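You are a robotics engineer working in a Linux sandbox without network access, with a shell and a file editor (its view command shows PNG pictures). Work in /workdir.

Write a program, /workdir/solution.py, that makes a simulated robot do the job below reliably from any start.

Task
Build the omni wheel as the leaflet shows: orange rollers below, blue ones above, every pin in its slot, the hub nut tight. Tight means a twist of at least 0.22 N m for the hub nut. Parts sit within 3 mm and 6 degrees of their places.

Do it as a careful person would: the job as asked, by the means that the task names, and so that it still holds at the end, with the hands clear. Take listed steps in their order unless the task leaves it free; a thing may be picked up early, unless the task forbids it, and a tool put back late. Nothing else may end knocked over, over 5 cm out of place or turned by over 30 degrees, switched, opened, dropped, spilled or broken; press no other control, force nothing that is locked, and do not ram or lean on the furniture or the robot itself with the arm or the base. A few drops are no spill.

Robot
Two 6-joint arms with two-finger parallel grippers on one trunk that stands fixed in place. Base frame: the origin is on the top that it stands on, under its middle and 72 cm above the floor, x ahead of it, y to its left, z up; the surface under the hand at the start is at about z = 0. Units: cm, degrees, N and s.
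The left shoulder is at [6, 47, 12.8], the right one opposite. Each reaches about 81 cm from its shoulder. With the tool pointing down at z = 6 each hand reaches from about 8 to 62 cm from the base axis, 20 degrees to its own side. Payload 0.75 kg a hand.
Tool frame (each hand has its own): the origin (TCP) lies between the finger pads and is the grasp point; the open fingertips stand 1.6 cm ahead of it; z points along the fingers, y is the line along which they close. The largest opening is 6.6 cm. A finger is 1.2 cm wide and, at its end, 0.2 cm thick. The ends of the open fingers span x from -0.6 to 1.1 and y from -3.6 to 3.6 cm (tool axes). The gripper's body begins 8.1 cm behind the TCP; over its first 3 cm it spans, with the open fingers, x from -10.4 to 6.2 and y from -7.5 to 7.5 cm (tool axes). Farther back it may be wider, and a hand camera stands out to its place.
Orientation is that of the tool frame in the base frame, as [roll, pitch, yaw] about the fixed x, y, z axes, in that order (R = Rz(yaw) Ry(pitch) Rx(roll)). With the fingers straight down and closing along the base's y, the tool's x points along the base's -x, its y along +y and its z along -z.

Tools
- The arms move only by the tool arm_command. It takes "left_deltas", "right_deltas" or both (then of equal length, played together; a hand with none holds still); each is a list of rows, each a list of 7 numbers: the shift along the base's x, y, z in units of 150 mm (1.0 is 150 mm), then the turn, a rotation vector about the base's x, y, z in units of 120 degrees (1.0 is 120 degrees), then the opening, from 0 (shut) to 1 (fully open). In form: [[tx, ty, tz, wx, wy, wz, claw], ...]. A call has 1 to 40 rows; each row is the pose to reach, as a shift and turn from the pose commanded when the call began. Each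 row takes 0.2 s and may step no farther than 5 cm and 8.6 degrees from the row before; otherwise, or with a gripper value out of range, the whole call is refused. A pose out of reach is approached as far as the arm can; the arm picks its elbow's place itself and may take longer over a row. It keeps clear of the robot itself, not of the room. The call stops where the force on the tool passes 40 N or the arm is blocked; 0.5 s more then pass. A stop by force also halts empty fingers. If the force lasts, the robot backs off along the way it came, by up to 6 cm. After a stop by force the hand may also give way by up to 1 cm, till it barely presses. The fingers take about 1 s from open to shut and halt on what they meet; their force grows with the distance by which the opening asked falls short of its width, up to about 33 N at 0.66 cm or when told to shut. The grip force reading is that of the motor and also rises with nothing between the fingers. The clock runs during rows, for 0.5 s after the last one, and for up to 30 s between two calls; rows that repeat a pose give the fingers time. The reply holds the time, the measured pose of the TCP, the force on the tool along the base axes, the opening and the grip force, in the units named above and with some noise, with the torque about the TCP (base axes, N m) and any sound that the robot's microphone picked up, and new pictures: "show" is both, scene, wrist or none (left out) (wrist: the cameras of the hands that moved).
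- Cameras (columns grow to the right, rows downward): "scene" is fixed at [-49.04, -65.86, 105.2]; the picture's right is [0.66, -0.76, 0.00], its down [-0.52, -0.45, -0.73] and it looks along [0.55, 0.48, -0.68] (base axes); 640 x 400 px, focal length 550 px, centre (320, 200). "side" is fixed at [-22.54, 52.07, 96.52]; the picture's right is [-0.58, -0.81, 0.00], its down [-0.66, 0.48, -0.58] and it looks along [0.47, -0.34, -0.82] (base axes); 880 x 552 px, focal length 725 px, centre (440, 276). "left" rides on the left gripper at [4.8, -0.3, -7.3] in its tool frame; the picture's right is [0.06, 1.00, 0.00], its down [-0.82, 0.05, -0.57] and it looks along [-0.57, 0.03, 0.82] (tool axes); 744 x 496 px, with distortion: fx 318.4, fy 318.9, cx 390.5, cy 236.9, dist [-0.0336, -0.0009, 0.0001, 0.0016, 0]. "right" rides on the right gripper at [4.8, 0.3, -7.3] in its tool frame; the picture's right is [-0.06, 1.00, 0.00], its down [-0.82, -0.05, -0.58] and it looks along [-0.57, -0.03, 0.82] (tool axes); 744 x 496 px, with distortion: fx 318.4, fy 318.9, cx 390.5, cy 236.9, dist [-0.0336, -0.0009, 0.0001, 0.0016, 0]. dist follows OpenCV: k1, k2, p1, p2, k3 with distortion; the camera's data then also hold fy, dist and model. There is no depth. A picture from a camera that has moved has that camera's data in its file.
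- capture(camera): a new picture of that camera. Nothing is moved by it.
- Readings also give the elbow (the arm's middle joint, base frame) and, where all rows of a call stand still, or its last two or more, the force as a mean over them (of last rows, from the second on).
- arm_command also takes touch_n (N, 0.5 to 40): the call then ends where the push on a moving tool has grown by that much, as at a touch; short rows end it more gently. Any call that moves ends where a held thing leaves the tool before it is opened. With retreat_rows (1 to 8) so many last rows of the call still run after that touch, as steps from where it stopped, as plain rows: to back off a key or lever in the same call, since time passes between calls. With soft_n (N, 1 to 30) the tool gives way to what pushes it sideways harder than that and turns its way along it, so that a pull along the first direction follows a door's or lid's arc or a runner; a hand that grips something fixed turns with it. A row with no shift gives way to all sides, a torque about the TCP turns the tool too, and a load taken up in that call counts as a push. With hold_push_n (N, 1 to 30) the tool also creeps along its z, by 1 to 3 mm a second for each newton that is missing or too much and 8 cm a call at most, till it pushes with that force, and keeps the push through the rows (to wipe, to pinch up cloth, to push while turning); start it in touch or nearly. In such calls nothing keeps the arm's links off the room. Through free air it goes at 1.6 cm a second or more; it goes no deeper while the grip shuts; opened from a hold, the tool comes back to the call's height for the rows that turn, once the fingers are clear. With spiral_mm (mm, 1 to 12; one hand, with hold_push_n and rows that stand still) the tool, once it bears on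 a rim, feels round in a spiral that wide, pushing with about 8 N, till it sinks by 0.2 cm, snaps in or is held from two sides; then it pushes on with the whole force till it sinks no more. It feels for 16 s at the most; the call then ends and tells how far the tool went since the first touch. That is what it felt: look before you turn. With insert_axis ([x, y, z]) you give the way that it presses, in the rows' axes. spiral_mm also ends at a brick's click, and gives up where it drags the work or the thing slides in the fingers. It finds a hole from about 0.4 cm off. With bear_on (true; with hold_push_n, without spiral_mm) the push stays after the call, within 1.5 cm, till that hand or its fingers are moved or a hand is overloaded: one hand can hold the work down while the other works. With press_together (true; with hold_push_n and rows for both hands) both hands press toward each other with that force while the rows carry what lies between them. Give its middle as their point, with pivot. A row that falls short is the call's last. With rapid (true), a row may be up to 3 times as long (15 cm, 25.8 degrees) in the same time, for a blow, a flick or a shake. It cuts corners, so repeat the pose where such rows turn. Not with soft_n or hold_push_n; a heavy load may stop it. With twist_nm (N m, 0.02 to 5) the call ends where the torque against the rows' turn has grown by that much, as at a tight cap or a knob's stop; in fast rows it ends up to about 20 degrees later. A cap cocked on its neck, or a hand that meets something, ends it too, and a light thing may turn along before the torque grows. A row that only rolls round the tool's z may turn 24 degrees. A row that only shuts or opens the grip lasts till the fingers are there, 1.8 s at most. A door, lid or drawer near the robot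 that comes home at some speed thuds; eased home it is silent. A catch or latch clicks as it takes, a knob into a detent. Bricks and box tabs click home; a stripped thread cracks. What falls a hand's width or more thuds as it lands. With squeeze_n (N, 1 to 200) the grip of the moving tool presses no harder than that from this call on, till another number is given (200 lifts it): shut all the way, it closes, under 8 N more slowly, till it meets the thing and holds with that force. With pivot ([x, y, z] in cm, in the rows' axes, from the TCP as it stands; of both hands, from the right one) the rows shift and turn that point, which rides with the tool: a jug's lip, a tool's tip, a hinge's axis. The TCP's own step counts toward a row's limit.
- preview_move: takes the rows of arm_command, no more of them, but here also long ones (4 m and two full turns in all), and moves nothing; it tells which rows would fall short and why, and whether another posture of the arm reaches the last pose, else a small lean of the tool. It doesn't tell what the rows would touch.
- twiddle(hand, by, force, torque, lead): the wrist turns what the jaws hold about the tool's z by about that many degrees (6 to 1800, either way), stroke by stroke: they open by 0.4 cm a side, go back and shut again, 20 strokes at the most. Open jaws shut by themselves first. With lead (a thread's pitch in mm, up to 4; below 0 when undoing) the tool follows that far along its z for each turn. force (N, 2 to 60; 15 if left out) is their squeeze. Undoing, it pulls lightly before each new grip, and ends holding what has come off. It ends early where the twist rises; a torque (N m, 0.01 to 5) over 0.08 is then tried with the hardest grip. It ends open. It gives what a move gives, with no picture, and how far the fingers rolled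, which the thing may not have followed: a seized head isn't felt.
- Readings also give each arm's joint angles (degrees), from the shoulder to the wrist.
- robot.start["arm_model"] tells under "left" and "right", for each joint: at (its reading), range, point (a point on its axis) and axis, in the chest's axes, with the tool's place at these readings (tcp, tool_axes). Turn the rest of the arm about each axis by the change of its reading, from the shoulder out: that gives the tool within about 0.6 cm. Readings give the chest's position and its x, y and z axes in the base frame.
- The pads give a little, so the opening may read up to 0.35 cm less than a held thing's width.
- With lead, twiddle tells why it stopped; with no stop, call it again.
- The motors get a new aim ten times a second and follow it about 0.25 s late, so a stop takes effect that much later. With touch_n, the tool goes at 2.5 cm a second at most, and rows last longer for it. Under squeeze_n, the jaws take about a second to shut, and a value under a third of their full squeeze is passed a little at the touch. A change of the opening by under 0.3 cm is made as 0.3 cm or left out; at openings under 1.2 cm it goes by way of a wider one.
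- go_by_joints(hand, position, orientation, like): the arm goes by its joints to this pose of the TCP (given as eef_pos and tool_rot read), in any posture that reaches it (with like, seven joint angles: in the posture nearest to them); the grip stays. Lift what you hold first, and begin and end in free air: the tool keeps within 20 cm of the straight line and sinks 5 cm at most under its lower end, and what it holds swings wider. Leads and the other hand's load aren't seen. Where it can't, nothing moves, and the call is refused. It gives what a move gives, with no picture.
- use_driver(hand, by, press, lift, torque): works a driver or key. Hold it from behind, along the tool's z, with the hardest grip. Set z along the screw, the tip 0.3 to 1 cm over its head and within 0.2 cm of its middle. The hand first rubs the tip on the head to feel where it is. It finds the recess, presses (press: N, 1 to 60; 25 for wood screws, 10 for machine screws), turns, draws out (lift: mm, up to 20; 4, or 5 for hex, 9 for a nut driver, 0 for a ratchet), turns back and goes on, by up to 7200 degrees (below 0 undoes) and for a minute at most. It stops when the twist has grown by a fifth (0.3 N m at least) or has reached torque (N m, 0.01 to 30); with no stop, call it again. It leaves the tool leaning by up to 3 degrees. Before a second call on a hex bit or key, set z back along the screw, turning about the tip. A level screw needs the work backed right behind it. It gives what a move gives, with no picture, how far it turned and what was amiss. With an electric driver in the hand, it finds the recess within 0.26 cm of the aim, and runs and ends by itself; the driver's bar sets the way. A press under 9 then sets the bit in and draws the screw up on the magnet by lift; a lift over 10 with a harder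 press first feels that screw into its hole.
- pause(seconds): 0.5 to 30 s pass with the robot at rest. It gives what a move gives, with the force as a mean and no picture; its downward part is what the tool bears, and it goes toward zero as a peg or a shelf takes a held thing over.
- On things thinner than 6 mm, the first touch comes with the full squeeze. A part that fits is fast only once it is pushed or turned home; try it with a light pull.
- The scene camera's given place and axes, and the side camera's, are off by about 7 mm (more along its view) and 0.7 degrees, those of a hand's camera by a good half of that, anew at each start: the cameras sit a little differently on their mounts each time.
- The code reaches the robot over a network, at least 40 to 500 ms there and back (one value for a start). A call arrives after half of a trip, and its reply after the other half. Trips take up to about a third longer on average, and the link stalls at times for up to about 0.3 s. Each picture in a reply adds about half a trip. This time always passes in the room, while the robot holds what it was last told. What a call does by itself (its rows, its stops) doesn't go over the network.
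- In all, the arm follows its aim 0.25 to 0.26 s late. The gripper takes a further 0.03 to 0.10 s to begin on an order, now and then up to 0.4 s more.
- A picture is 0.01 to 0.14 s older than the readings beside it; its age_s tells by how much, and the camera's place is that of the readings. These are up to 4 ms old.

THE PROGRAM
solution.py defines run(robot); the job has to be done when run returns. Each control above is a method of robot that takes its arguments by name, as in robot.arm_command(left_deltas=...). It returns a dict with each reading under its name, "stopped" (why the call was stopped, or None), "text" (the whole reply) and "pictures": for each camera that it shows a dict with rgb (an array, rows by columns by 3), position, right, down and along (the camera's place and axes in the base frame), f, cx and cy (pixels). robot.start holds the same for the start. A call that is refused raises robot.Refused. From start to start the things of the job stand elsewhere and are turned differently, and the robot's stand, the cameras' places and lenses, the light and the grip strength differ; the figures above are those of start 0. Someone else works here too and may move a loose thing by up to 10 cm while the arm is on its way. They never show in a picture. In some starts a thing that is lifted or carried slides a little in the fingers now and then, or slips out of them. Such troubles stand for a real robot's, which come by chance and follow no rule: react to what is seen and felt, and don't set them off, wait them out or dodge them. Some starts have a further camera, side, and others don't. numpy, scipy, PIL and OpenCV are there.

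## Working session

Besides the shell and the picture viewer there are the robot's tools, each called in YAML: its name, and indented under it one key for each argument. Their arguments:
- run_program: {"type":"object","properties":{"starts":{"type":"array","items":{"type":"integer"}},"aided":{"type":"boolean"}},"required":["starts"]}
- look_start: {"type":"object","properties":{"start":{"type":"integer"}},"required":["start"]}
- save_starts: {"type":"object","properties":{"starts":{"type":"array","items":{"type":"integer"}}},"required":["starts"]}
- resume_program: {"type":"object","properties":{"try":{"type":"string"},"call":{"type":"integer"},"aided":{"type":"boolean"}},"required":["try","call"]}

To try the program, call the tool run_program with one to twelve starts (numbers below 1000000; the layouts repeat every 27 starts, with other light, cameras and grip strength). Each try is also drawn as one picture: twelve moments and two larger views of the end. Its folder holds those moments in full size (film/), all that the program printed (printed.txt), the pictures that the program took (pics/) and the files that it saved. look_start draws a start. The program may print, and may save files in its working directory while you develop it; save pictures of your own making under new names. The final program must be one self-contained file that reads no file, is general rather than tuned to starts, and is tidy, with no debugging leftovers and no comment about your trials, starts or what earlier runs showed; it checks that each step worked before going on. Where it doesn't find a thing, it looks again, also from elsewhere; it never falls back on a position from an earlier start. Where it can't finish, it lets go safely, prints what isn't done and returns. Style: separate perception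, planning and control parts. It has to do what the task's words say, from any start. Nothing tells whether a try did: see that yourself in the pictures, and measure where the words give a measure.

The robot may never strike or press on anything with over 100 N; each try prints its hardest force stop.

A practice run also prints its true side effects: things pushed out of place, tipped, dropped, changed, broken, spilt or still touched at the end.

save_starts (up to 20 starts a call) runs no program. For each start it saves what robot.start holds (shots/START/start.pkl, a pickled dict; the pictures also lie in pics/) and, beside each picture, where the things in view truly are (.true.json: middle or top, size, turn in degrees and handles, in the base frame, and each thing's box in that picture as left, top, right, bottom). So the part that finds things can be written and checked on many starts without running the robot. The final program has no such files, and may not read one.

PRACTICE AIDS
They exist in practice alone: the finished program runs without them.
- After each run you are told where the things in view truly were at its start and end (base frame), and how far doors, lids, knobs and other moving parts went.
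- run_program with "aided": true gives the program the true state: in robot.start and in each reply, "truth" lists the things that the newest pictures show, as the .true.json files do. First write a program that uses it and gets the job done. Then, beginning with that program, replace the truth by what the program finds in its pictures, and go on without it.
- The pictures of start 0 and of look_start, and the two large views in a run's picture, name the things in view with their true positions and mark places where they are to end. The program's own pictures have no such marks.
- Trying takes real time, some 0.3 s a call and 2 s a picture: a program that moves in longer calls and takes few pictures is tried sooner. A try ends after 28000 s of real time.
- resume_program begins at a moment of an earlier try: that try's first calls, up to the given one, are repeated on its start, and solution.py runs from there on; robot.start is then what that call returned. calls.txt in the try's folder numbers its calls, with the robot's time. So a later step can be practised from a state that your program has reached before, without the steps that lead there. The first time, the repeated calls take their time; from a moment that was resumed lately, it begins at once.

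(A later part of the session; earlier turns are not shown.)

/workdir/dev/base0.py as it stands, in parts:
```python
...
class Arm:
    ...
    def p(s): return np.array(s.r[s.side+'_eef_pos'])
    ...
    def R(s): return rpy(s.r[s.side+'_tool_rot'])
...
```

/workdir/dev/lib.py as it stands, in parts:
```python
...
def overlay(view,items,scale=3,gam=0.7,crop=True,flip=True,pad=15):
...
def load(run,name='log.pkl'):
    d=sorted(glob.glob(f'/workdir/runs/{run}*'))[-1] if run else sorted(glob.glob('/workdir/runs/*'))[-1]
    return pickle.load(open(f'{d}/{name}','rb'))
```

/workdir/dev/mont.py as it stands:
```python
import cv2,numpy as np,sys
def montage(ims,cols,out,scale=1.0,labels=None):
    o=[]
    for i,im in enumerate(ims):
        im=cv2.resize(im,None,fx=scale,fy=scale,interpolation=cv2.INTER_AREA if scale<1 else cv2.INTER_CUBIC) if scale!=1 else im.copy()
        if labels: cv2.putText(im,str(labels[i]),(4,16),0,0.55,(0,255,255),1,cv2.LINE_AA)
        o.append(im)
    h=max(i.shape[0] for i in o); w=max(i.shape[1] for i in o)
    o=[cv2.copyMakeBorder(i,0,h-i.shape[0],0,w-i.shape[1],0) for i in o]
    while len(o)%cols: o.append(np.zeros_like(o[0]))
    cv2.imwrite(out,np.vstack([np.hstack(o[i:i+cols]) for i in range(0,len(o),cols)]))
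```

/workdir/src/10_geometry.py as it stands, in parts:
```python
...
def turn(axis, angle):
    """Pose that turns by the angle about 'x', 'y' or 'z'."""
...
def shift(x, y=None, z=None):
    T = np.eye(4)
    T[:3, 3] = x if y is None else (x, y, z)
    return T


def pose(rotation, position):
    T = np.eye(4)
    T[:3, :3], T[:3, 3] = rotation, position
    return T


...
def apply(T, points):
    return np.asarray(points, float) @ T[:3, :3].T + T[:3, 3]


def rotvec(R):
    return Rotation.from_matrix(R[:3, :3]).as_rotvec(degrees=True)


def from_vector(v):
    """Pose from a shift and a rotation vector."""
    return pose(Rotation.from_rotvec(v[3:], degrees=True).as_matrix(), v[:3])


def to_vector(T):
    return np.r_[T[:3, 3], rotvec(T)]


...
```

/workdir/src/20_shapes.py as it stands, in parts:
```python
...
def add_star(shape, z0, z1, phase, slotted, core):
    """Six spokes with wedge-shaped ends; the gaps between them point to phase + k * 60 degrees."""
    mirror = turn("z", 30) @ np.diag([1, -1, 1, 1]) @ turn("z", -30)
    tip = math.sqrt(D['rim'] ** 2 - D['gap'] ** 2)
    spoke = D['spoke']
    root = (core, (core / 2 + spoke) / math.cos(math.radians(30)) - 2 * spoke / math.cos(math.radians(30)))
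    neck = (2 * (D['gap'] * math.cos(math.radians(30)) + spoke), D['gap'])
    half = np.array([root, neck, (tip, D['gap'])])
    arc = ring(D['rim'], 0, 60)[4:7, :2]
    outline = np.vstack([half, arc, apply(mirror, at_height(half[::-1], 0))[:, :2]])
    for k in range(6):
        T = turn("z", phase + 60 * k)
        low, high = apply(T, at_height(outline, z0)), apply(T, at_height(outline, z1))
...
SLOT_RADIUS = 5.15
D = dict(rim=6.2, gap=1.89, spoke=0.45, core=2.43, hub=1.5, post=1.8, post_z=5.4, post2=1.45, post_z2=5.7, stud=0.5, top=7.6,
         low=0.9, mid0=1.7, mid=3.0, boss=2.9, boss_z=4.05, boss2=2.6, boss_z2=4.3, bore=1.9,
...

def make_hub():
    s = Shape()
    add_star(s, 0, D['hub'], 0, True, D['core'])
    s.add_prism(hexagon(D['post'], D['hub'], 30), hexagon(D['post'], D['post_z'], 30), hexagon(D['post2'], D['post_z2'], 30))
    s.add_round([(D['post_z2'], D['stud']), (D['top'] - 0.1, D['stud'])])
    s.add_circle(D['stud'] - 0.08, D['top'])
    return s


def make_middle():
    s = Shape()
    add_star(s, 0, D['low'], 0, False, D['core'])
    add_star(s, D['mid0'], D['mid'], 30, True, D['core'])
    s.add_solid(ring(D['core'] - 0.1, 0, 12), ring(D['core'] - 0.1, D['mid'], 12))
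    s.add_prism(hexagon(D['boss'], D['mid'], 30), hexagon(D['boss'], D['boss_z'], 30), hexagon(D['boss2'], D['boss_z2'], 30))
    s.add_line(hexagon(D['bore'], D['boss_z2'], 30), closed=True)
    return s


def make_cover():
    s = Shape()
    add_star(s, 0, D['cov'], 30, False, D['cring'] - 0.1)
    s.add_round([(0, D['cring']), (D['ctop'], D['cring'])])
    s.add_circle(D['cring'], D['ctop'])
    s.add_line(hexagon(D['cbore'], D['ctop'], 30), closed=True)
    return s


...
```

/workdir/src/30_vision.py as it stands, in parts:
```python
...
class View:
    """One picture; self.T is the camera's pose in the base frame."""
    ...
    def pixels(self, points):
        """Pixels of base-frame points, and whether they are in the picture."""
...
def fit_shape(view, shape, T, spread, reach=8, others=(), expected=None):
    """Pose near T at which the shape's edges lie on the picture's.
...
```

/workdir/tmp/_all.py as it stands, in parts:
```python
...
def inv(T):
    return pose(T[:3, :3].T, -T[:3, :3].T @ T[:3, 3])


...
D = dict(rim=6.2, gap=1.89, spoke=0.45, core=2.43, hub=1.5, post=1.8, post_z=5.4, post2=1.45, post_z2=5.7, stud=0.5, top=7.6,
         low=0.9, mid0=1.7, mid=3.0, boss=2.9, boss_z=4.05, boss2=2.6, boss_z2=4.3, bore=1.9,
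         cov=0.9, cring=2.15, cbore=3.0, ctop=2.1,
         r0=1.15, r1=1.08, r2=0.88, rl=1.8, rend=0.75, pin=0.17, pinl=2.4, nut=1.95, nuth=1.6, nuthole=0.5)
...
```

View /workdir/tmp/hub.jpg

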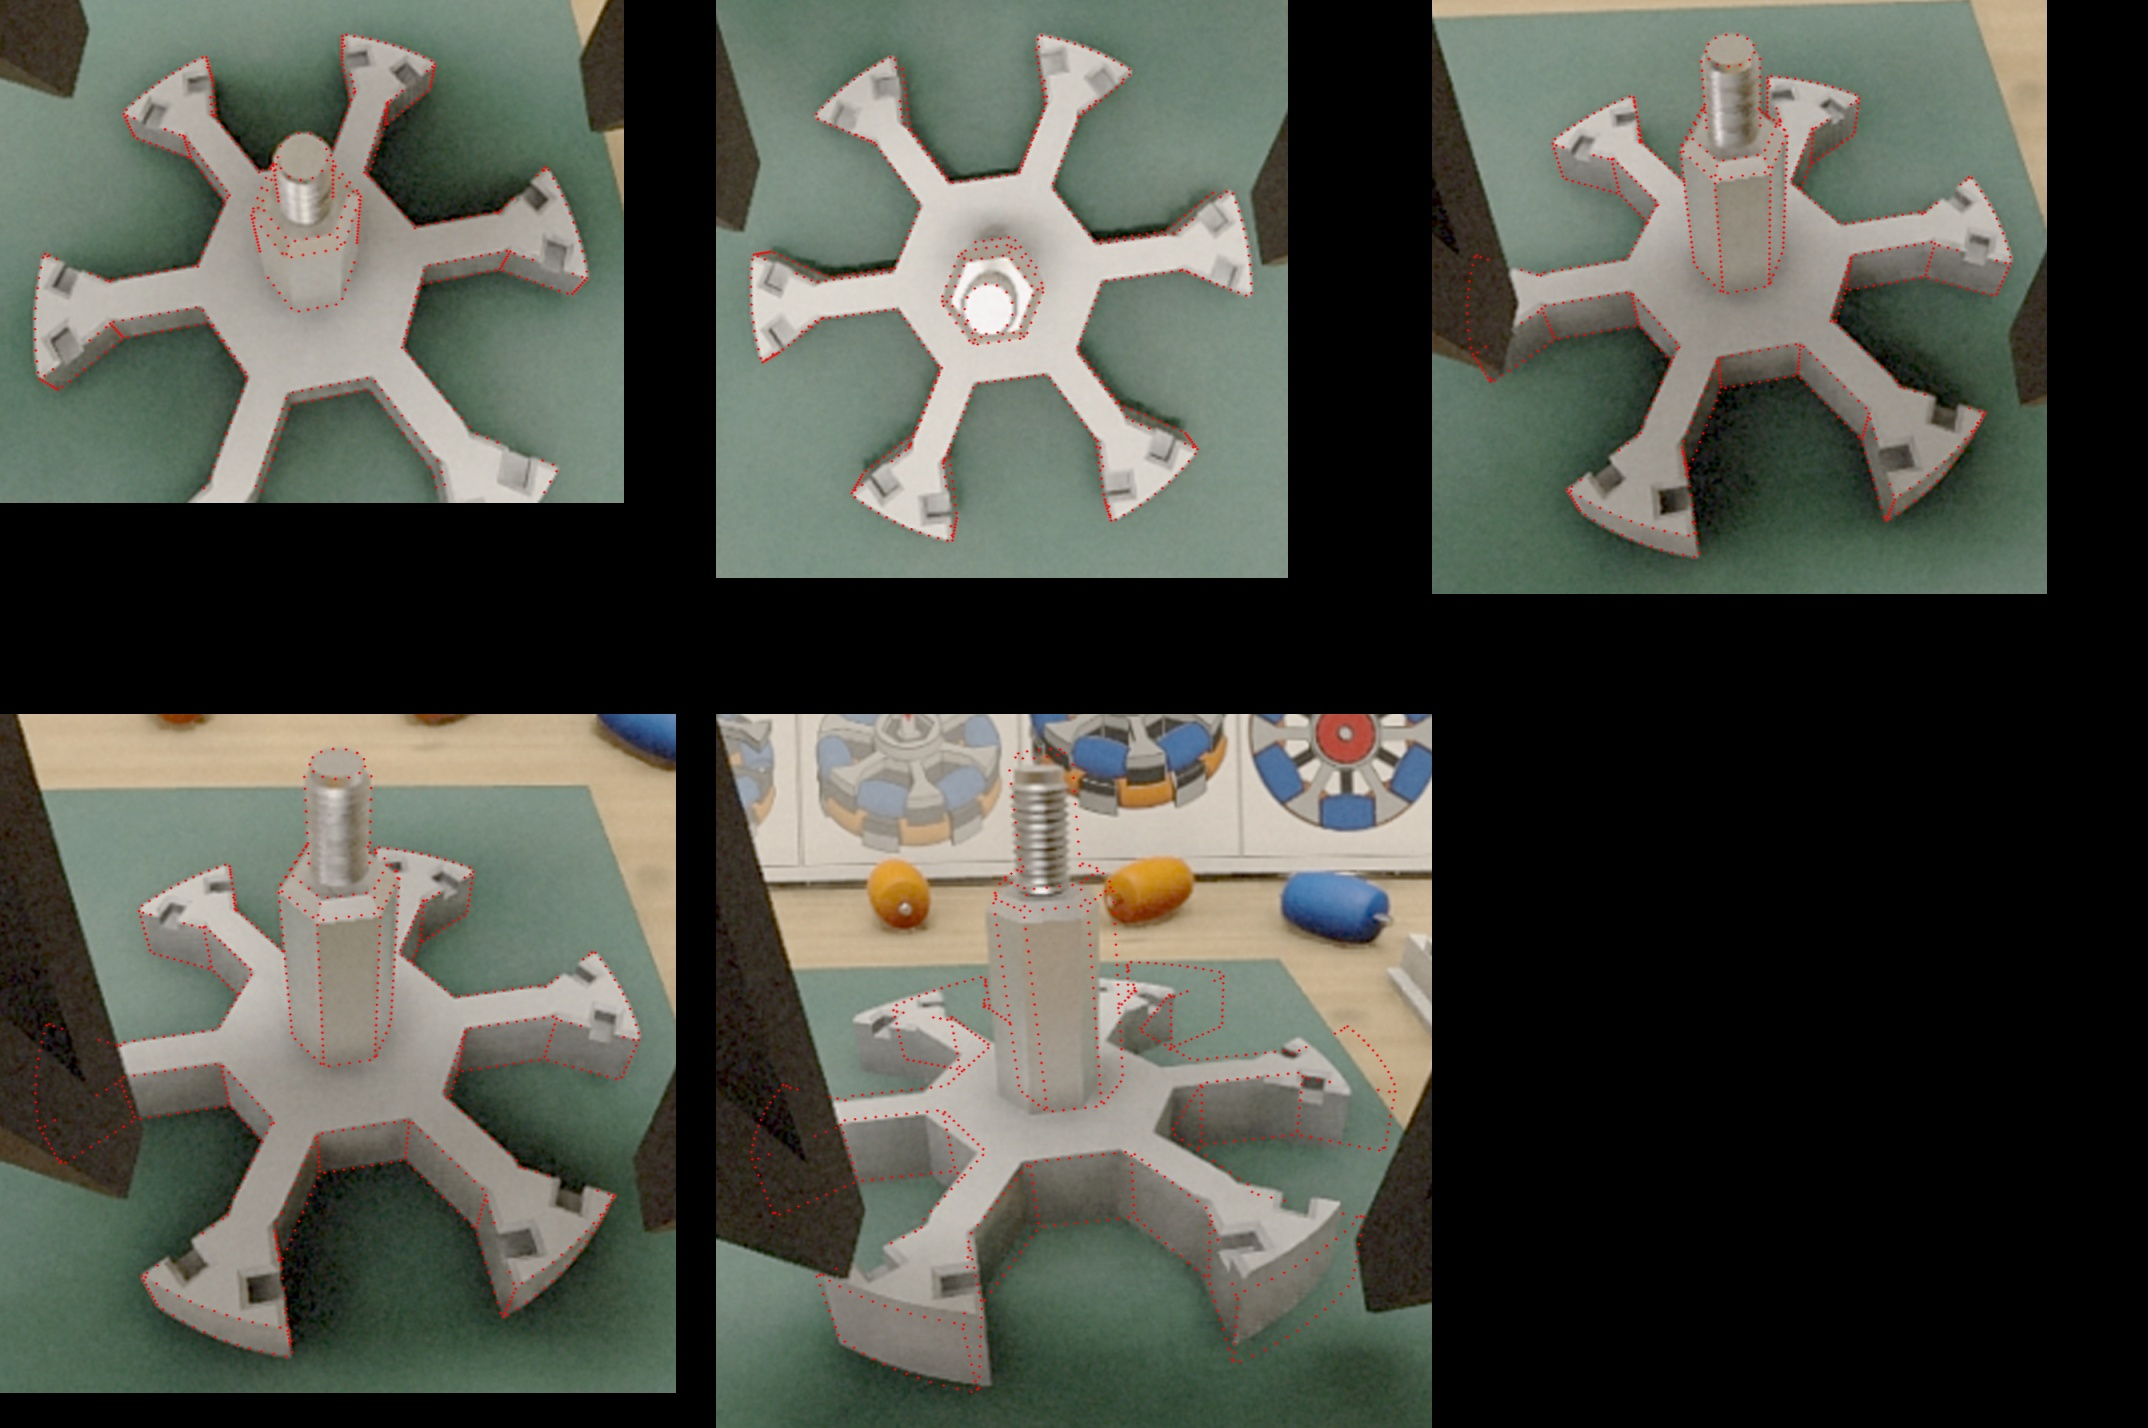

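```bash
cd /workdir; cat > dev/t2.py <<'EOF'
from lib import *
import lib
L=load('003')
def search(v,shape,T0,n=60,sp=[.7,.7,.5,2,2,3]):
    rng=np.random.default_rng(0); best=None
    for i in range(n):
        T=T0@from_vector(rng.normal(size=6)*sp)
        f=fit_shape(v,shape,T,[1,1,1,4,4,5],reach=12)
        if best is None or f.support*f.count**.3>best.support*best.count**.3: best=f
    return fit_shape(v,shape,best.T,[1,1,1,4,4,5],reach=4)
jobs={'hub':(make_hub,shift(29.7,8.5,-.3)@turn('y',-4)@turn('z',-167),range(4,9),'hub gap spoke core post post_z post2 post_z2 stud'),
 'mid':(make_middle,shift(40,52.3,-.6)@turn('y',-3)@turn('z',-65),range(9,13),'low mid0 mid boss boss_z boss2 bore boss_z2'),
 'cov':(make_cover,shift(22.2,-35.8,0)@turn('z',-20),range(13,16),'cov cring cbore ctop'),
 'rol':(make_roller,shift(35.9,-23.5,1.15)@turn('z',162),range(16,19),'r2 rl pin pinl'),
 'nut':(make_nut,shift(12.4,-16,0),range(19,20),'nuthole')}
for name in sys.argv[1:]:
    mk,T0,idx,pars=jobs[name]
    V=[View(L[i]['pic']) for i in idx]; shape=mk()
    P=[search(v,shape,T0).T for v in V]
    def ev():
        s=mk(); F=[fit_shape(v,s,T,[1,1,1,6,6,6],reach=4) for v,T in zip(V,P)]
        return np.mean([f.support for f in F]),F
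    best,F=ev(); print(name,best)
    for steps in ([-.3,-.2,-.1,.1,.2,.3],[-.1,-.05,.05,.1],[-.04,-.02,.02,.04]):
        for k in pars.split():
            v0=D[k]; bv=v0
            for d in steps:
                D[k]=v0+d
                try: s,F2=ev()
                except Exception: continue
                if s>best: best,bv,F=s,D[k],F2
            D[k]=bv; P=[f.T for f in F]
        print(round(best,3),{k:round(D[k],2) for k in pars.split()})
    shape=mk()
    for f in F: print(f.T[:3,3],Rotation.from_matrix(f.T[:3,:3]).as_euler('xyz',degrees=True),round(f.support,2),f.count)
    montage([overlay(v,[(shape,T)],gam=.5,scale=6 if name in('rol','nut') else 3) for v,T in zip(V,P)],3 if len(V)!=4 else 2,f'/workdir/tmp/{name}.jpg',0.8)
EOF
python3 dev/t2.py hub cov rol nut > tmp/o1 & python3 dev/t2.py mid; wait; cat tmp/o1
```

```text
mid 0.4854343120986443
0.654 {'low': 1.2, 'mid0': 1.4, 'mid': 2.8, 'boss': 3.0, 'boss_z': 4.35, 'boss2': 2.9, 'bore': 1.9, 'boss_z2': 4.1}
0.68 {'low': 1.25, 'mid0': 1.3, 'mid': 2.85, 'boss': 3.0, 'boss_z': 4.3, 'boss2': 2.8, 'bore': 1.9, 'boss_z2': 4.1}
0.683 {'low': 1.25, 'mid0': 1.3, 'mid': 2.83, 'boss': 3.0, 'boss_z': 4.3, 'boss2': 2.8, 'bore': 1.9, 'boss_z2': 4.1}
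[40.08 51.44 -0.6 ] [ -2.14  -4.29 -65.72] 0.74 1151
[40.11 52.14 -0.68] [ -2.4   -3.61 -64.89] 0.66 1124
[39.88 51.87 -0.25] [ -2.81  -3.11 -65.15] 0.71 1165
[40.45 52.97 -0.76] [ -2.1   -4.18 -64.69] 0.62 908
hub 0.737719132961834
0.755 {'hub': 1.5, 'gap': 1.89, 'spoke': 0.45, 'core': 2.43, 'post': 1.8, 'post_z': 5.3, 'post2': 1.35, 'post_z2': 5.6, 'stud': 0.5}
0.757 {'hub': 1.5, 'gap': 1.89, 'spoke': 0.45, 'core': 2.43, 'post': 1.8, 'post_z': 5.3, 'post2': 1.4, 'post_z2': 5.6, 'stud': 0.5}
0.776 {'hub': 1.48, 'gap': 1.89, 'spoke': 0.43, 'core': 2.41, 'post': 1.8, 'post_z': 5.28, 'post2': 1.4, 'post_z2': 5.6, 'stud': 0.5}
[29.2   7.95  0.06] [   0.41   -4.55 -167.51] 0.82 603
[29.38  7.56  1.22] [   0.92   -4.8  -168.78] 0.84 601
[29.49  8.42 -0.27] [  -0.04   -4.19 -166.94] 0.78 760
[29.72  8.49 -0.29] [  -0.09   -4.19 -166.6 ] 0.76 743
[30.33  9.25 -0.72] [  -0.41   -3.24 -165.65] 0.68 708
cov 0.6419917740975182
0.725 {'cov': 0.9, 'cring': 2.25, 'cbore': 3.0, 'ctop': 2.1}
0.766 {'cov': 0.9, 'cring': 2.3, 'cbore': 3.05, 'ctop': 2.0}
0.768 {'cov': 0.94, 'cring': 2.3, 'cbore': 3.07, 'ctop': 2.02}
[ 22.16 -35.17   0.23] [  1.84   1.04 -22.08] 0.78 620
[ 22.16 -35.54   0.23] [  1.5    1.1  -22.59] 0.75 704
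[ 22.62 -35.23   0.32] [  1.66   0.38 -22.75] 0.77 688
rol 0.6745458630538689
0.709 {'r2': 0.88, 'rl': 1.8, 'pin': 0.07, 'pinl': 2.3}
0.731 {'r2': 0.93, 'rl': 1.75, 'pin': 0.07, 'pinl': 2.25}
0.731 {'r2': 0.93, 'rl': 1.75, 'pin': 0.07, 'pinl': 2.25}
[ 35.57 -22.97   1.69] [ -0.59   7.33 158.6 ] 0.72 143
[ 35.66 -23.17   1.5 ] [  0.81  -1.61 159.78] 0.78 144
[ 35.61 -23.46   1.77] [  5.81   5.7  154.79] 0.69 139
nut 0.6831503214576139
0.683 {'nuthole': 0.5}
0.71 {'nuthole': 0.55}
0.713 {'nuthole': 0.53}
[ 11.7  -15.86   0.12] [-1.64  1.77 -2.04] 0.71 167
```

View /workdir/tmp/mid.jpg

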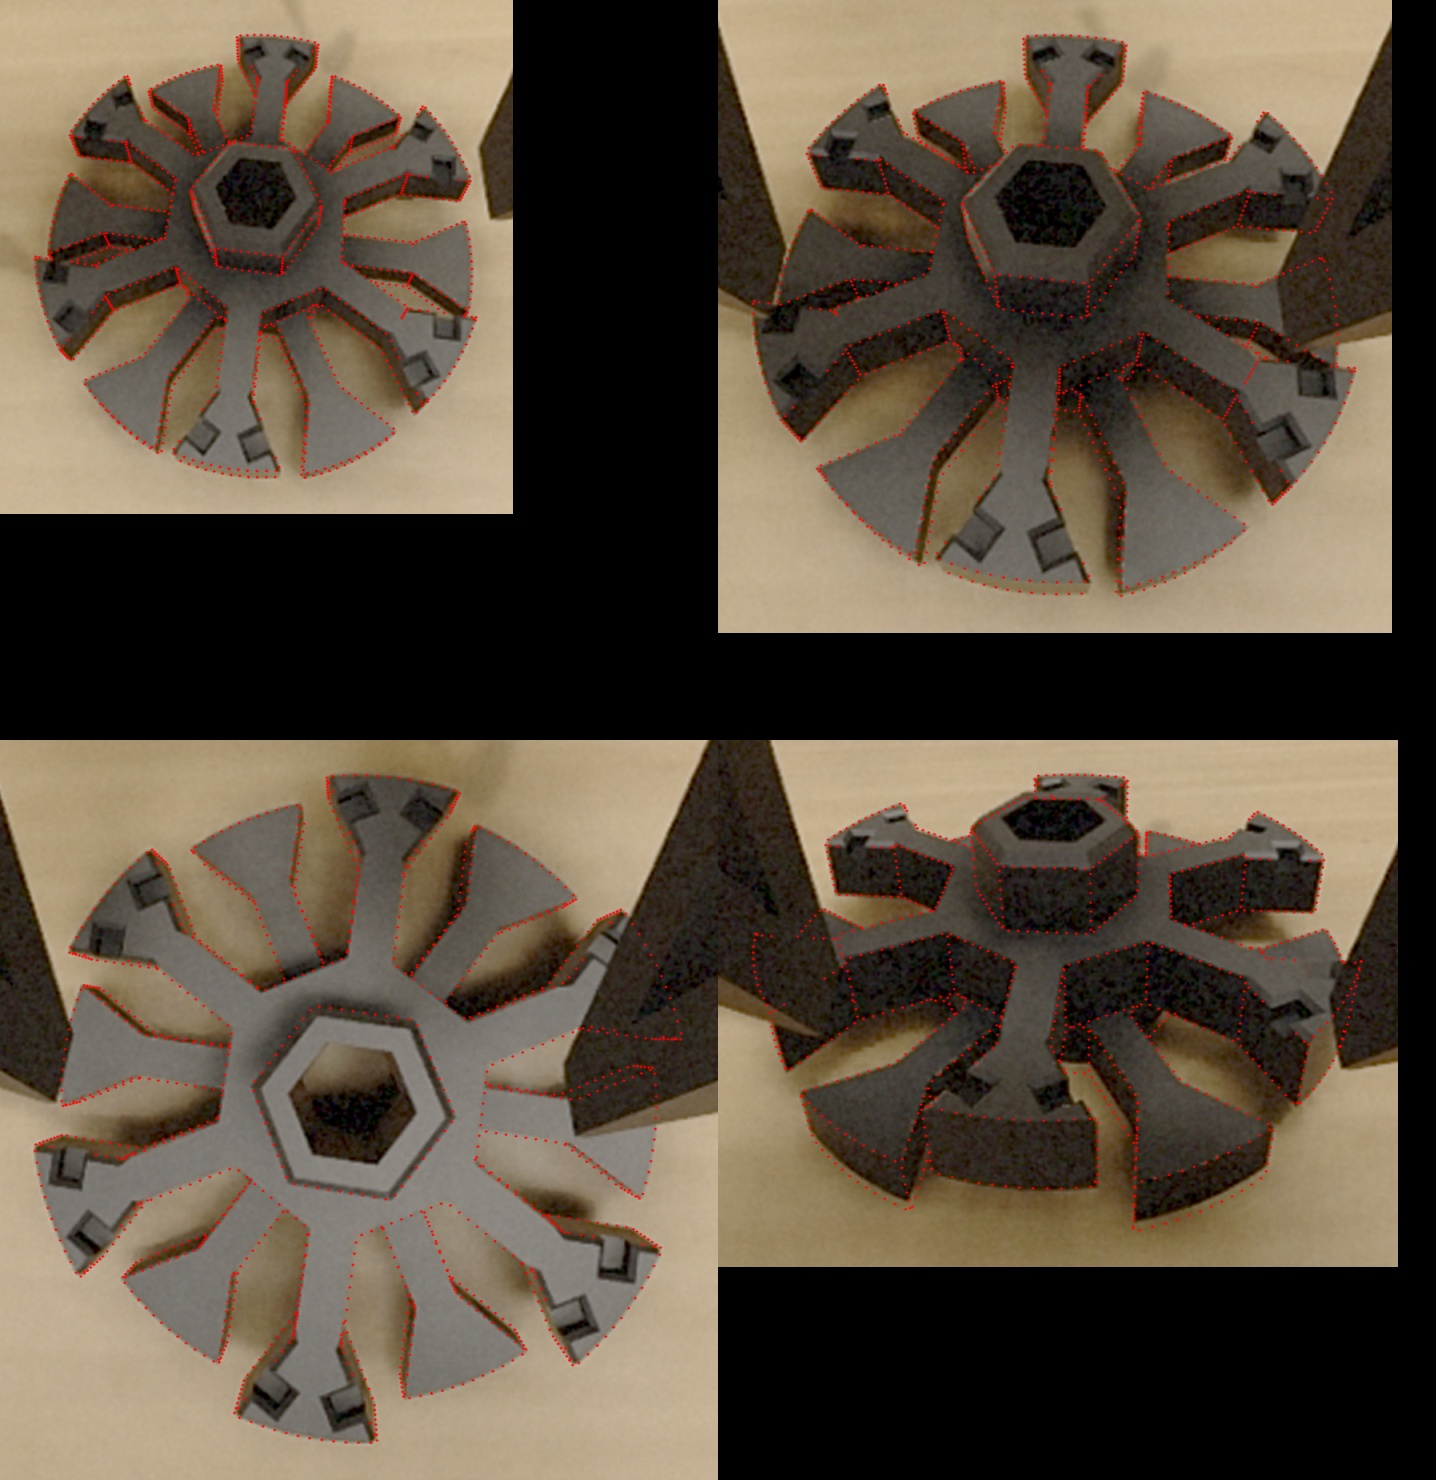

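```bash
cd /workdir; python3 -c "
import sys; sys.path.insert(0,'dev')
from mont import *
a,b,c=[cv2.imread(f'tmp/{n}.jpg') for n in ('cov','rol','nut')]
c=c[:,:c.shape[1]//3]
h=max(b.shape[0],c.shape[0]); f=lambda i:cv2.copyMakeBorder(i,0,h-i.shape[0],0,0,0)
montage([a,np.hstack([f(b),f(c)])],1,'tmp/a.jpg',0.8)"
```

```text
(no output)
```

View /workdir/tmp/a.jpg

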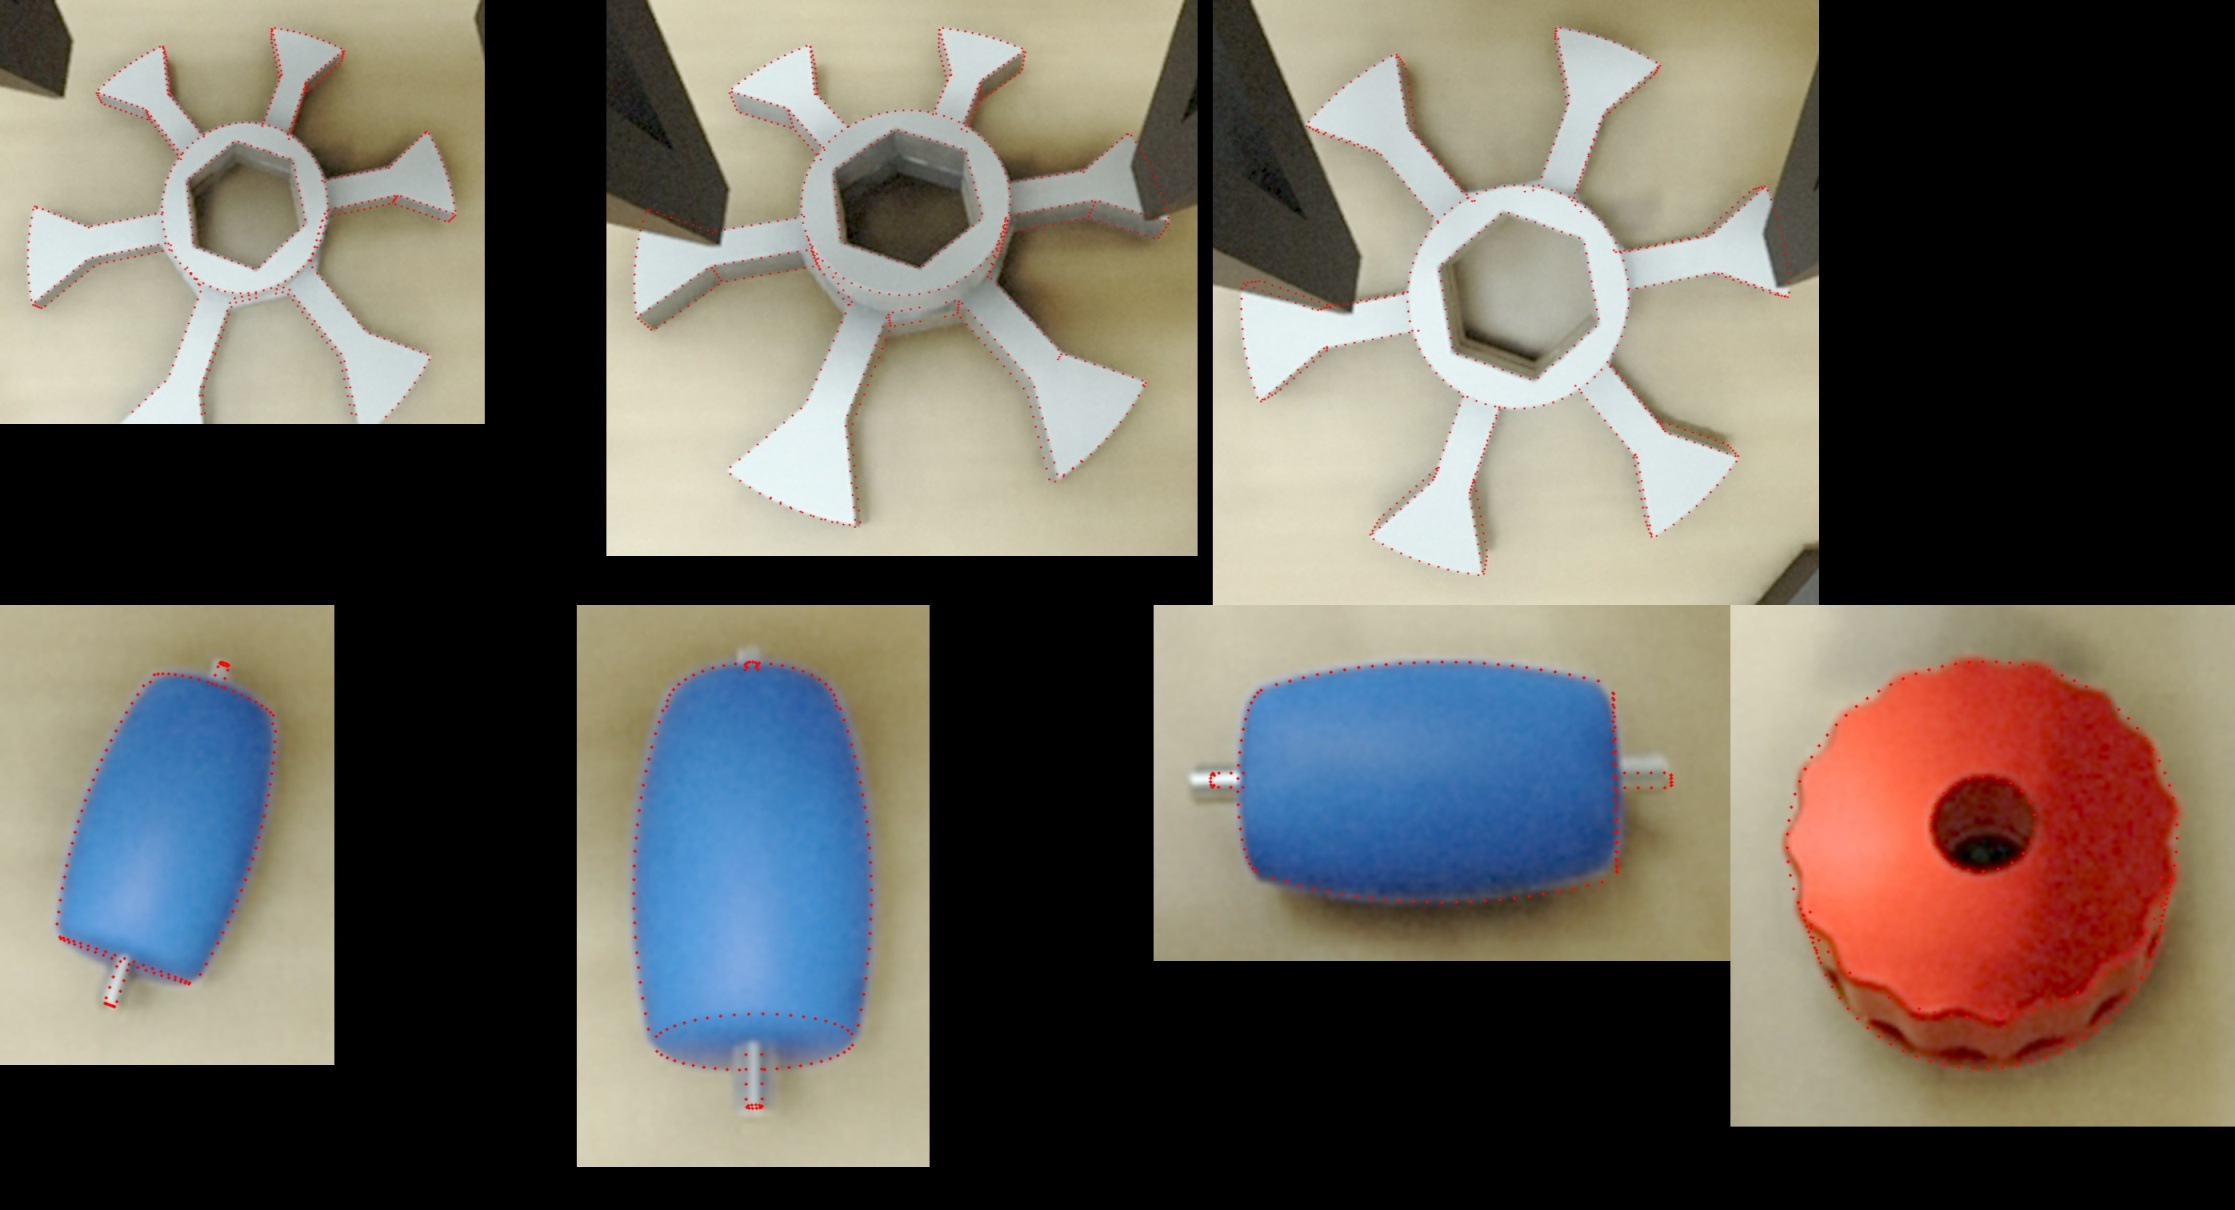

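```bash
cd /workdir; python3 - <<'EOF'
import re
s=open('src/20_shapes.py').read()
i=s.index('D = dict('); j=s.index('def make_hub')
s=s[:i]+'''D = dict(rim=6.2, gap=1.9, spoke=0.45, spoke2=0.4, core=2.42, hub=1.5, post=1.8, post_z=5.3, post2=1.4, post_z2=5.6, stud=0.5, top=7.6,
         low=1.2, mid0=1.2, mid=2.7, boss=3.0, boss_z=4.05, boss2=2.65, boss_z2=4.3, bore=1.9, z0=0.0, cz0=0.0,
         cov=0.94, cring=2.3, cbore=3.08, ctop=2.05,
         r0=1.15, r2=0.93, rl=1.75, pin=0.175, pinl=2.4, nut=1.95, nuth=1.6, nuthole=0.53)


'''+s[j:]
s=s.replace("spoke = D['spoke']","spoke = D['spoke'] if slotted else D['spoke2']").replace("add_star(s, 0, D['low']","add_star(s, D['z0'], D['low']").replace("add_star(s, 0, D['cov']","add_star(s, D['cz0'], D['cov']")
open('src/20_shapes.py','w').write(s)
s=open('dev/t2.py').read()
s=s.replace("[-.3,-.2,-.1,.1,.2,.3],[-.1,-.05,.05,.1],","[-.1,-.05,.05,.1],[-.1,-.05,.05,.1],[-.04,-.02,.02,.04],").replace("'low mid0 mid boss","'spoke2 z0 low mid0 mid boss").replace("'cov cring","'spoke2 cz0 cov cring")
open('dev/t2.py','w').write(s)
EOF
python3 dev/t2.py cov > tmp/o1 & python3 dev/t2.py mid; wait; cat tmp/o1
cat > dev/t3.py <<'EOF'
from lib import *
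L=load('005')
def tool(l): r=l['read']; s=l['side']; return pose(Rotation.from_euler('xyz',r[s+'_tool_rot'],degrees=True).as_matrix(),r[s+'_eef_pos'])
V=[View(l['pic']) for l in L]
for v,l in zip(V,L): v.T=inv(tool(l))@v.T
print(V[0].T, V[1].T, V[7].T)
# picks in the flipped 1.25x tiles: (picture, side in tile, px)
picks={'A':[(0,1,298,407),(0,-1,575,391),(2,1,367,404),(2,-1,507,395),(3,1,388,403),(3,-1,486,396)],
'B':[(0,1,302,371),(0,-1,565,355),(2,1,368,367),(2,-1,501,359),(3,1,389,366),(3,-1,481,360)],
'apex':[(0,1,266,346),(0,-1,598,327),(2,1,345,342),(2,-1,523,331),(3,1,370,341),(3,-1,499,332)],
'C':[(0,1,82,219),(0,-1,761,189),(2,1,228,209),(3,1,274,206),(3,-1,583,194)],
'knee':[(0,1,78,307),(0,-1,775,272),(2,1,226,299),(2,-1,637,279),(3,1,272,297),(3,-1,596,281),(5,1,388,291),(5,-1,480,287)],
'outer':[(2,1,98,320),(2,-1,762,286),(3,1,130,318),(3,-1,728,288),(5,1,240,313),(5,-1,622,294)],
'ear':[(2,1,61,165),(2,-1,784,150),(3,1,135,162),(3,-1,717,150)],
'earout':[(5,1,41,160),(5,-1,802,145)],
}
names=list(picks)
def res(x):
    r=[]
    for k,n in enumerate(names):
        for i,sd,u,w in picks[n]:
            op=L[i]['read']['right_opening']; p=x[4+3*k:7+3*k]
            P=np.array([[p[0],sd*(p[1]+op/2),p[2]]])
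            P=apply(from_vector(np.r_[0,x[0],0,x[1:4]]),P)
            uv=V[i].pixels(P)[0][0]; r+=list(uv-(np.array([743,495])-((np.array([u,w])+.5)/1.25-.5)))
    return np.r_[r,x[1:4]/0.5]
x0=np.r_[np.zeros(4),np.tile([1,.3,-1],len(names))]
o=least_squares(res,x0,loss='soft_l1'); print(o.x[:4]); print(o.fun.round(1))
for k,n in enumerate(names): print(n,o.x[4+3*k:7+3*k])
EOF
python3 dev/t3.py
```

```text
mid 0.6648723147132316
0.725 {'spoke2': 0.4, 'z0': 0.1, 'low': 1.1, 'mid0': 1.15, 'mid': 2.65, 'boss': 3.0, 'boss_z': 4.15, 'boss2': 2.7, 'bore': 1.85, 'boss_z2': 4.4}
0.727 {'spoke2': 0.4, 'z0': 0.1, 'low': 1.1, 'mid0': 1.15, 'mid': 2.7, 'boss': 3.0, 'boss_z': 4.15, 'boss2': 2.65, 'bore': 1.85, 'boss_z2': 4.4}
0.737 {'spoke2': 0.42, 'z0': 0.12, 'low': 1.12, 'mid0': 1.15, 'mid': 2.68, 'boss': 3.0, 'boss_z': 4.15, 'boss2': 2.67, 'bore': 1.87, 'boss_z2': 4.38}
0.738 {'spoke2': 0.42, 'z0': 0.12, 'low': 1.1, 'mid0': 1.15, 'mid': 2.68, 'boss': 3.0, 'boss_z': 4.15, 'boss2': 2.67, 'bore': 1.87, 'boss_z2': 4.38}
[40.06 51.46 -0.44] [ -2.61  -4.05 -65.71] 0.79 1245
[40.11 52.15 -0.53] [ -2.47  -3.66 -64.9 ] 0.7 1219
[39.89 51.88 -0.11] [ -2.7   -3.2  -65.17] 0.77 1244
[40.44 52.99 -0.6 ] [ -2.13  -4.17 -64.69] 0.69 950
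cov 0.7058563037086262
0.748 {'spoke2': 0.45, 'cz0': 0.05, 'cov': 0.99, 'cring': 2.3, 'cbore': 3.08, 'ctop': 2.05}
0.748 {'spoke2': 0.45, 'cz0': 0.1, 'cov': 0.99, 'cring': 2.3, 'cbore': 3.08, 'ctop': 2.05}
0.764 {'spoke2': 0.43, 'cz0': 0.06, 'cov': 1.01, 'cring': 2.3, 'cbore': 3.06, 'ctop': 2.09}
0.765 {'spoke2': 0.43, 'cz0': 0.02, 'cov': 1.01, 'cring': 2.3, 'cbore': 3.06, 'ctop': 2.09}
[ 22.16 -35.17   0.15] [  1.86   1.02 -22.08] 0.77 620
[ 22.16 -35.53   0.16] [  1.52   1.07 -22.58] 0.75 704
[ 22.62 -35.23   0.25] [  1.67   0.38 -22.74] 0.77 688
[[-0.06 -0.82 -0.57  4.75]
 [ 1.   -0.05 -0.03  0.27]
 [-0.   -0.57  0.82 -7.34]
 [ 0.    0.    0.    1.  ]] [[-0.06 -0.82 -0.57  4.74]
 [ 1.   -0.05 -0.03  0.26]
 [-0.   -0.57  0.82 -7.34]
 [ 0.    0.    0.    1.  ]] [[ 0.06 -0.82 -0.57  5.02]
 [ 1.    0.05  0.02 -0.14]
 [ 0.01 -0.57  0.82 -7.3 ]
 [ 0.    0.    0.    1.  ]]
[ 0.14  0.35 -0.    0.23]
[ 0.8  0.   0.7 -0.2  0.9  0.7  1.1 -0.3 -0.2  0.4 -0.2 -0.8 -0.1  0.8 -0.3 -0.6  0.2  0.5  0.8 -0.3  0.   0.2 -0.4 -0.6 -0.   0.6 -0.2 -0.7  0.4  0.9  1.5 -0.7  0.3  0.8 -0.1 -1.1 -0.2  0.4 -0.2
 -0.3  0.  -0.2 -0.7 -0.3 -0.7  0.5  1.8 -0.1 -0.8 -0.7 -0.5  0.3  2.2 -0.3 -2.7  0.5  2.6  0.   1.7 -0.3 -5.9  0.4  7.2  0.3 -0.3 -0.9 -3.3  0.2  1.8 -0.4 -0.4  0.2 -5.   0.3  0.9 -4.9  2.2  4.9
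 -1.1 -2.  -1.3  6.2 -0.1 -2.7  0.   8.4  0.7 -0.   0.5]
A [0.81 0.02 1.44]
B [-0.14  0.01  1.37]
apex [ 0.2   0.21 -0.36]
C [ 1.14  0.55 -4.53]
knee [ 2.03  0.53 -4.09]
outer [ 2.08  2.11 -3.92]
ear [ 2.42  0.72 -5.89]
earout [ 1.88  2.99 -5.64]
```

```bash
cd /workdir; cat > dev/t4.py <<'EOF'
from lib import *
L=load('004'); R=load('004','rec.pkl')
hub=make_hub()
def tool(l): r=l['read']; s=l['side']; return pose(Rotation.from_euler('xyz',r[s+'_tool_rot'],degrees=True).as_matrix(),r[s+'_eef_pos'])
T=shift(29.3,8,0.3)@turn('y',-4.4)@turn('z',-167.5)
v=View(L[0]['pic']); rng=np.random.default_rng(0)
T=max((fit_shape(v,hub,T@from_vector(rng.normal(size=6)*[.4,.4,.4,1,1,1]),[1,1,1,4,4,4],12) for i in range(20)),key=lambda f:f.support).T
for l in L:
    v=View(l['pic']); f=fit_shape(v,hub,T,[1,1,1,4,4,4],10); T=f.T; r=R[l['rec']]
    Tt=tool(l); Tc=pose(l['cR'],l['cp'])
    print(f"{(r['qc']-R[0]['qc'])[0]:5.2f}",T[:3,3],rotvec(T@turn('z',167.5)),round(f.support,2),'cam-tool',to_vector(inv(Tt)@v.T),'err',Tt[:3,3]-Tc[:3,3],rotvec(Tt@inv(Tc)))
EOF
python3 dev/t4.py
```

```text
 0.75 [29.1   7.93  0.2 ] [-1.31  4.41 -0.31] 0.79 cam-tool [  4.71  -0.19  -7.33 -28.11 -26.42  83.7 ] err [-0.08  0.35  0.39] [-0.25 -0.84 -0.13]
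 1.50 [29.11  7.98  0.17] [-1.24  4.33 -0.3 ] 0.78 cam-tool [  4.71  -0.18  -7.3  -28.09 -26.37  83.75] err [0.06 0.34 0.34] [-0.04 -0.67  0.35]
 2.25 [29.11  8.03  0.15] [-1.22  4.25 -0.29] 0.72 cam-tool [  4.73  -0.19  -7.34 -28.12 -26.42  83.74] err [0.02 0.37 0.31] [-0.24 -0.59  0.22]
 3.00 [29.06  8.06  0.12] [-1.09  4.35 -0.34] 0.72 cam-tool [  4.77  -0.2   -7.3  -28.1  -26.5   83.68] err [0.07 0.3  0.3 ] [-0.18 -0.6   0.14]
 2.25 [29.09  8.04  0.14] [-1.21  4.33 -0.32] 0.73 cam-tool [  4.72  -0.16  -7.32 -28.11 -26.51  83.72] err [-0.18 -0.02  0.11] [0.14 0.01 0.24]
 1.50 [29.16  8.04  0.15] [-1.2   4.33 -0.26] 0.74 cam-tool [  4.68  -0.16  -7.32 -28.12 -26.34  83.79] err [-0.15 -0.05 -0.4 ] [0.64 0.24 0.31]
 0.75 [29.21  7.97  0.19] [-1.24  4.37 -0.17] 0.78 cam-tool [  4.71  -0.18  -7.3  -28.09 -26.48  83.72] err [-0.16 -0.04 -0.87] [1.51 0.57 0.32]
 0.00 [29.27  7.92  0.23] [-1.34  4.34 -0.14] 0.79 cam-tool [  4.69  -0.15  -7.32 -28.07 -26.51  83.65] err [-0.09  0.02 -1.13] [ 1.67  0.7  -0.11]
-0.75 [29.25  7.9   0.27] [-1.48  4.34 -0.18] 0.78 cam-tool [  4.71  -0.15  -7.32 -28.12 -26.46  83.68] err [-0.18 -0.1  -1.18] [1.61 0.84 0.01]
-1.50 [29.3   7.84  0.33] [-1.49  4.27 -0.13] 0.82 cam-tool [  4.7   -0.1   -7.39 -28.04 -26.63  83.66] err [-0.11 -0.03 -1.18] [1.71 0.79 0.21]
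-2.25 [29.32  7.77  0.32] [-1.6   4.21 -0.09] 0.83 cam-tool [  4.7   -0.16  -7.32 -28.15 -26.53  83.7 ] err [-0.15 -0.06 -1.16] [1.49 0.85 0.35]
-3.00 [29.29  7.73  0.33] [-1.63  4.25 -0.1 ] 0.84 cam-tool [  4.73  -0.17  -7.32 -28.09 -26.48  83.7 ] err [-0.18 -0.08 -1.15] [1.24 0.9  0.09]
-2.25 [29.3   7.76  0.31] [-1.66  4.26 -0.08] 0.84 cam-tool [  4.68  -0.18  -7.32 -28.03 -26.38  83.67] err [-0.01  0.3  -0.88] [ 1.    0.24 -0.08]
-1.50 [29.22  7.81  0.28] [-1.5   4.29 -0.17] 0.85 cam-tool [  4.73  -0.16  -7.33 -28.11 -26.42  83.76] err [-0.    0.29 -0.35] [ 0.52 -0.41  0.29]
-0.75 [29.13  7.83  0.27] [-1.36  4.35 -0.27] 0.84 cam-tool [  4.74  -0.19  -7.34 -28.03 -26.44  83.72] err [-0.04  0.34  0.29] [-0.07 -0.56  0.09]
 0.00 [29.12  7.87  0.25] [-1.43  4.39 -0.27] 0.82 cam-tool [  4.72  -0.2   -7.34 -28.12 -26.46  83.76] err [-0.05  0.31  0.25] [-0.2  -0.6   0.03]
 0.75 [29.12  7.92  0.2 ] [-1.28  4.42 -0.3 ] 0.79 cam-tool [  4.72  -0.2   -7.33 -28.13 -26.44  83.77] err [-0.04  0.33  0.37] [-0.25 -0.74 -0.03]
 1.50 [29.13  7.97  0.15] [-1.3   4.34 -0.31] 0.76 cam-tool [  4.67  -0.21  -7.32 -28.1  -26.5   83.71] err [-0.06  0.32  0.3 ] [-0.23 -0.77 -0.11]
 2.25 [29.11  8.02  0.14] [-1.25  4.31 -0.32] 0.73 cam-tool [  4.69  -0.19  -7.33 -28.11 -26.41  83.76] err [0.02 0.3  0.32] [-0.05 -0.49  0.18]
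 3.00 [29.08  8.1   0.11] [-1.08  4.31 -0.33] 0.73 cam-tool [  4.71  -0.15  -7.33 -28.15 -26.41  83.77] err [0.   0.32 0.33] [-0.09 -0.8   0.01]
```

```bash
cd /workdir; cat > dev/t5.py <<'EOF'
from lib import *
data=[l for r in ('003','004','005') for l in load(r)]
def fk(q,sg,x):
    T=shift(6+x[0],47*sg+x[1]*sg,12.8+x[2])@turn('z',-sg*q[0])@turn('y',q[1])@shift(6+x[3],0,30+x[4])@turn('y',q[2])@shift(0,0,30+x[5])@turn('z',-sg*q[3])@turn('y',q[4])@turn('z',-sg*q[5])@shift(x[7],0,20+x[6])
    return T
def res(x):
    r=[]
    for l in data:
        s=l['side']; sg=1 if s=='left' else -1; d=l['read']
        T=fk(np.delete(d[s+'_joint angles'],2),sg,x); M=pose(Rotation.from_euler('xyz',d[s+'_tool_rot'],degrees=True).as_matrix(),d[s+'_eef_pos'])
        r+=list(T[:3,3]-M[:3,3])+list(rotvec(T@inv(M))*.3)
    return np.r_[r,x*[1,1,1,.1,.1,.1,.1,.1]]
o=least_squares(res,np.zeros(8)); print(o.x.round(3).tolist()); r=o.fun[:-8].reshape(-1,6); print(r.std(0).round(3).tolist(), r.mean(0).round(3).tolist())
def tool(r,s): return pose(Rotation.from_euler('xyz',r[s+'_tool_rot'],degrees=True).as_matrix(),r[s+'_eef_pos'])
for side in ('left','right'):
  A=[]
  for s in range(27):
    d=pickle.load(open(f'/workdir/shots/{s}/start.pkl','rb'))
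    A.append(to_vector(inv(tool(d,side))@View(d['pictures'][side]).T))
  print(np.mean(A,0),np.std(A,0))
EOF
python3 dev/t5.py
```

```text
[-0.015, 0.006, -0.002, -0.06, 0.009, 0.011, -0.016, -0.024]
[0.022, 0.02, 0.027, 0.014, 0.019, 0.019] [0.0, 0.002, 0.0, 0.0, 0.007, -0.01]
[  4.77  -0.3   -7.3  -28.08 -26.44  83.63] [0.13 0.1  0.05 0.05 0.06 0.06]
[  4.77   0.28  -7.29 -26.86 -28.52  90.22] [0.04 0.04 0.04 0.05 0.07 0.07]
```

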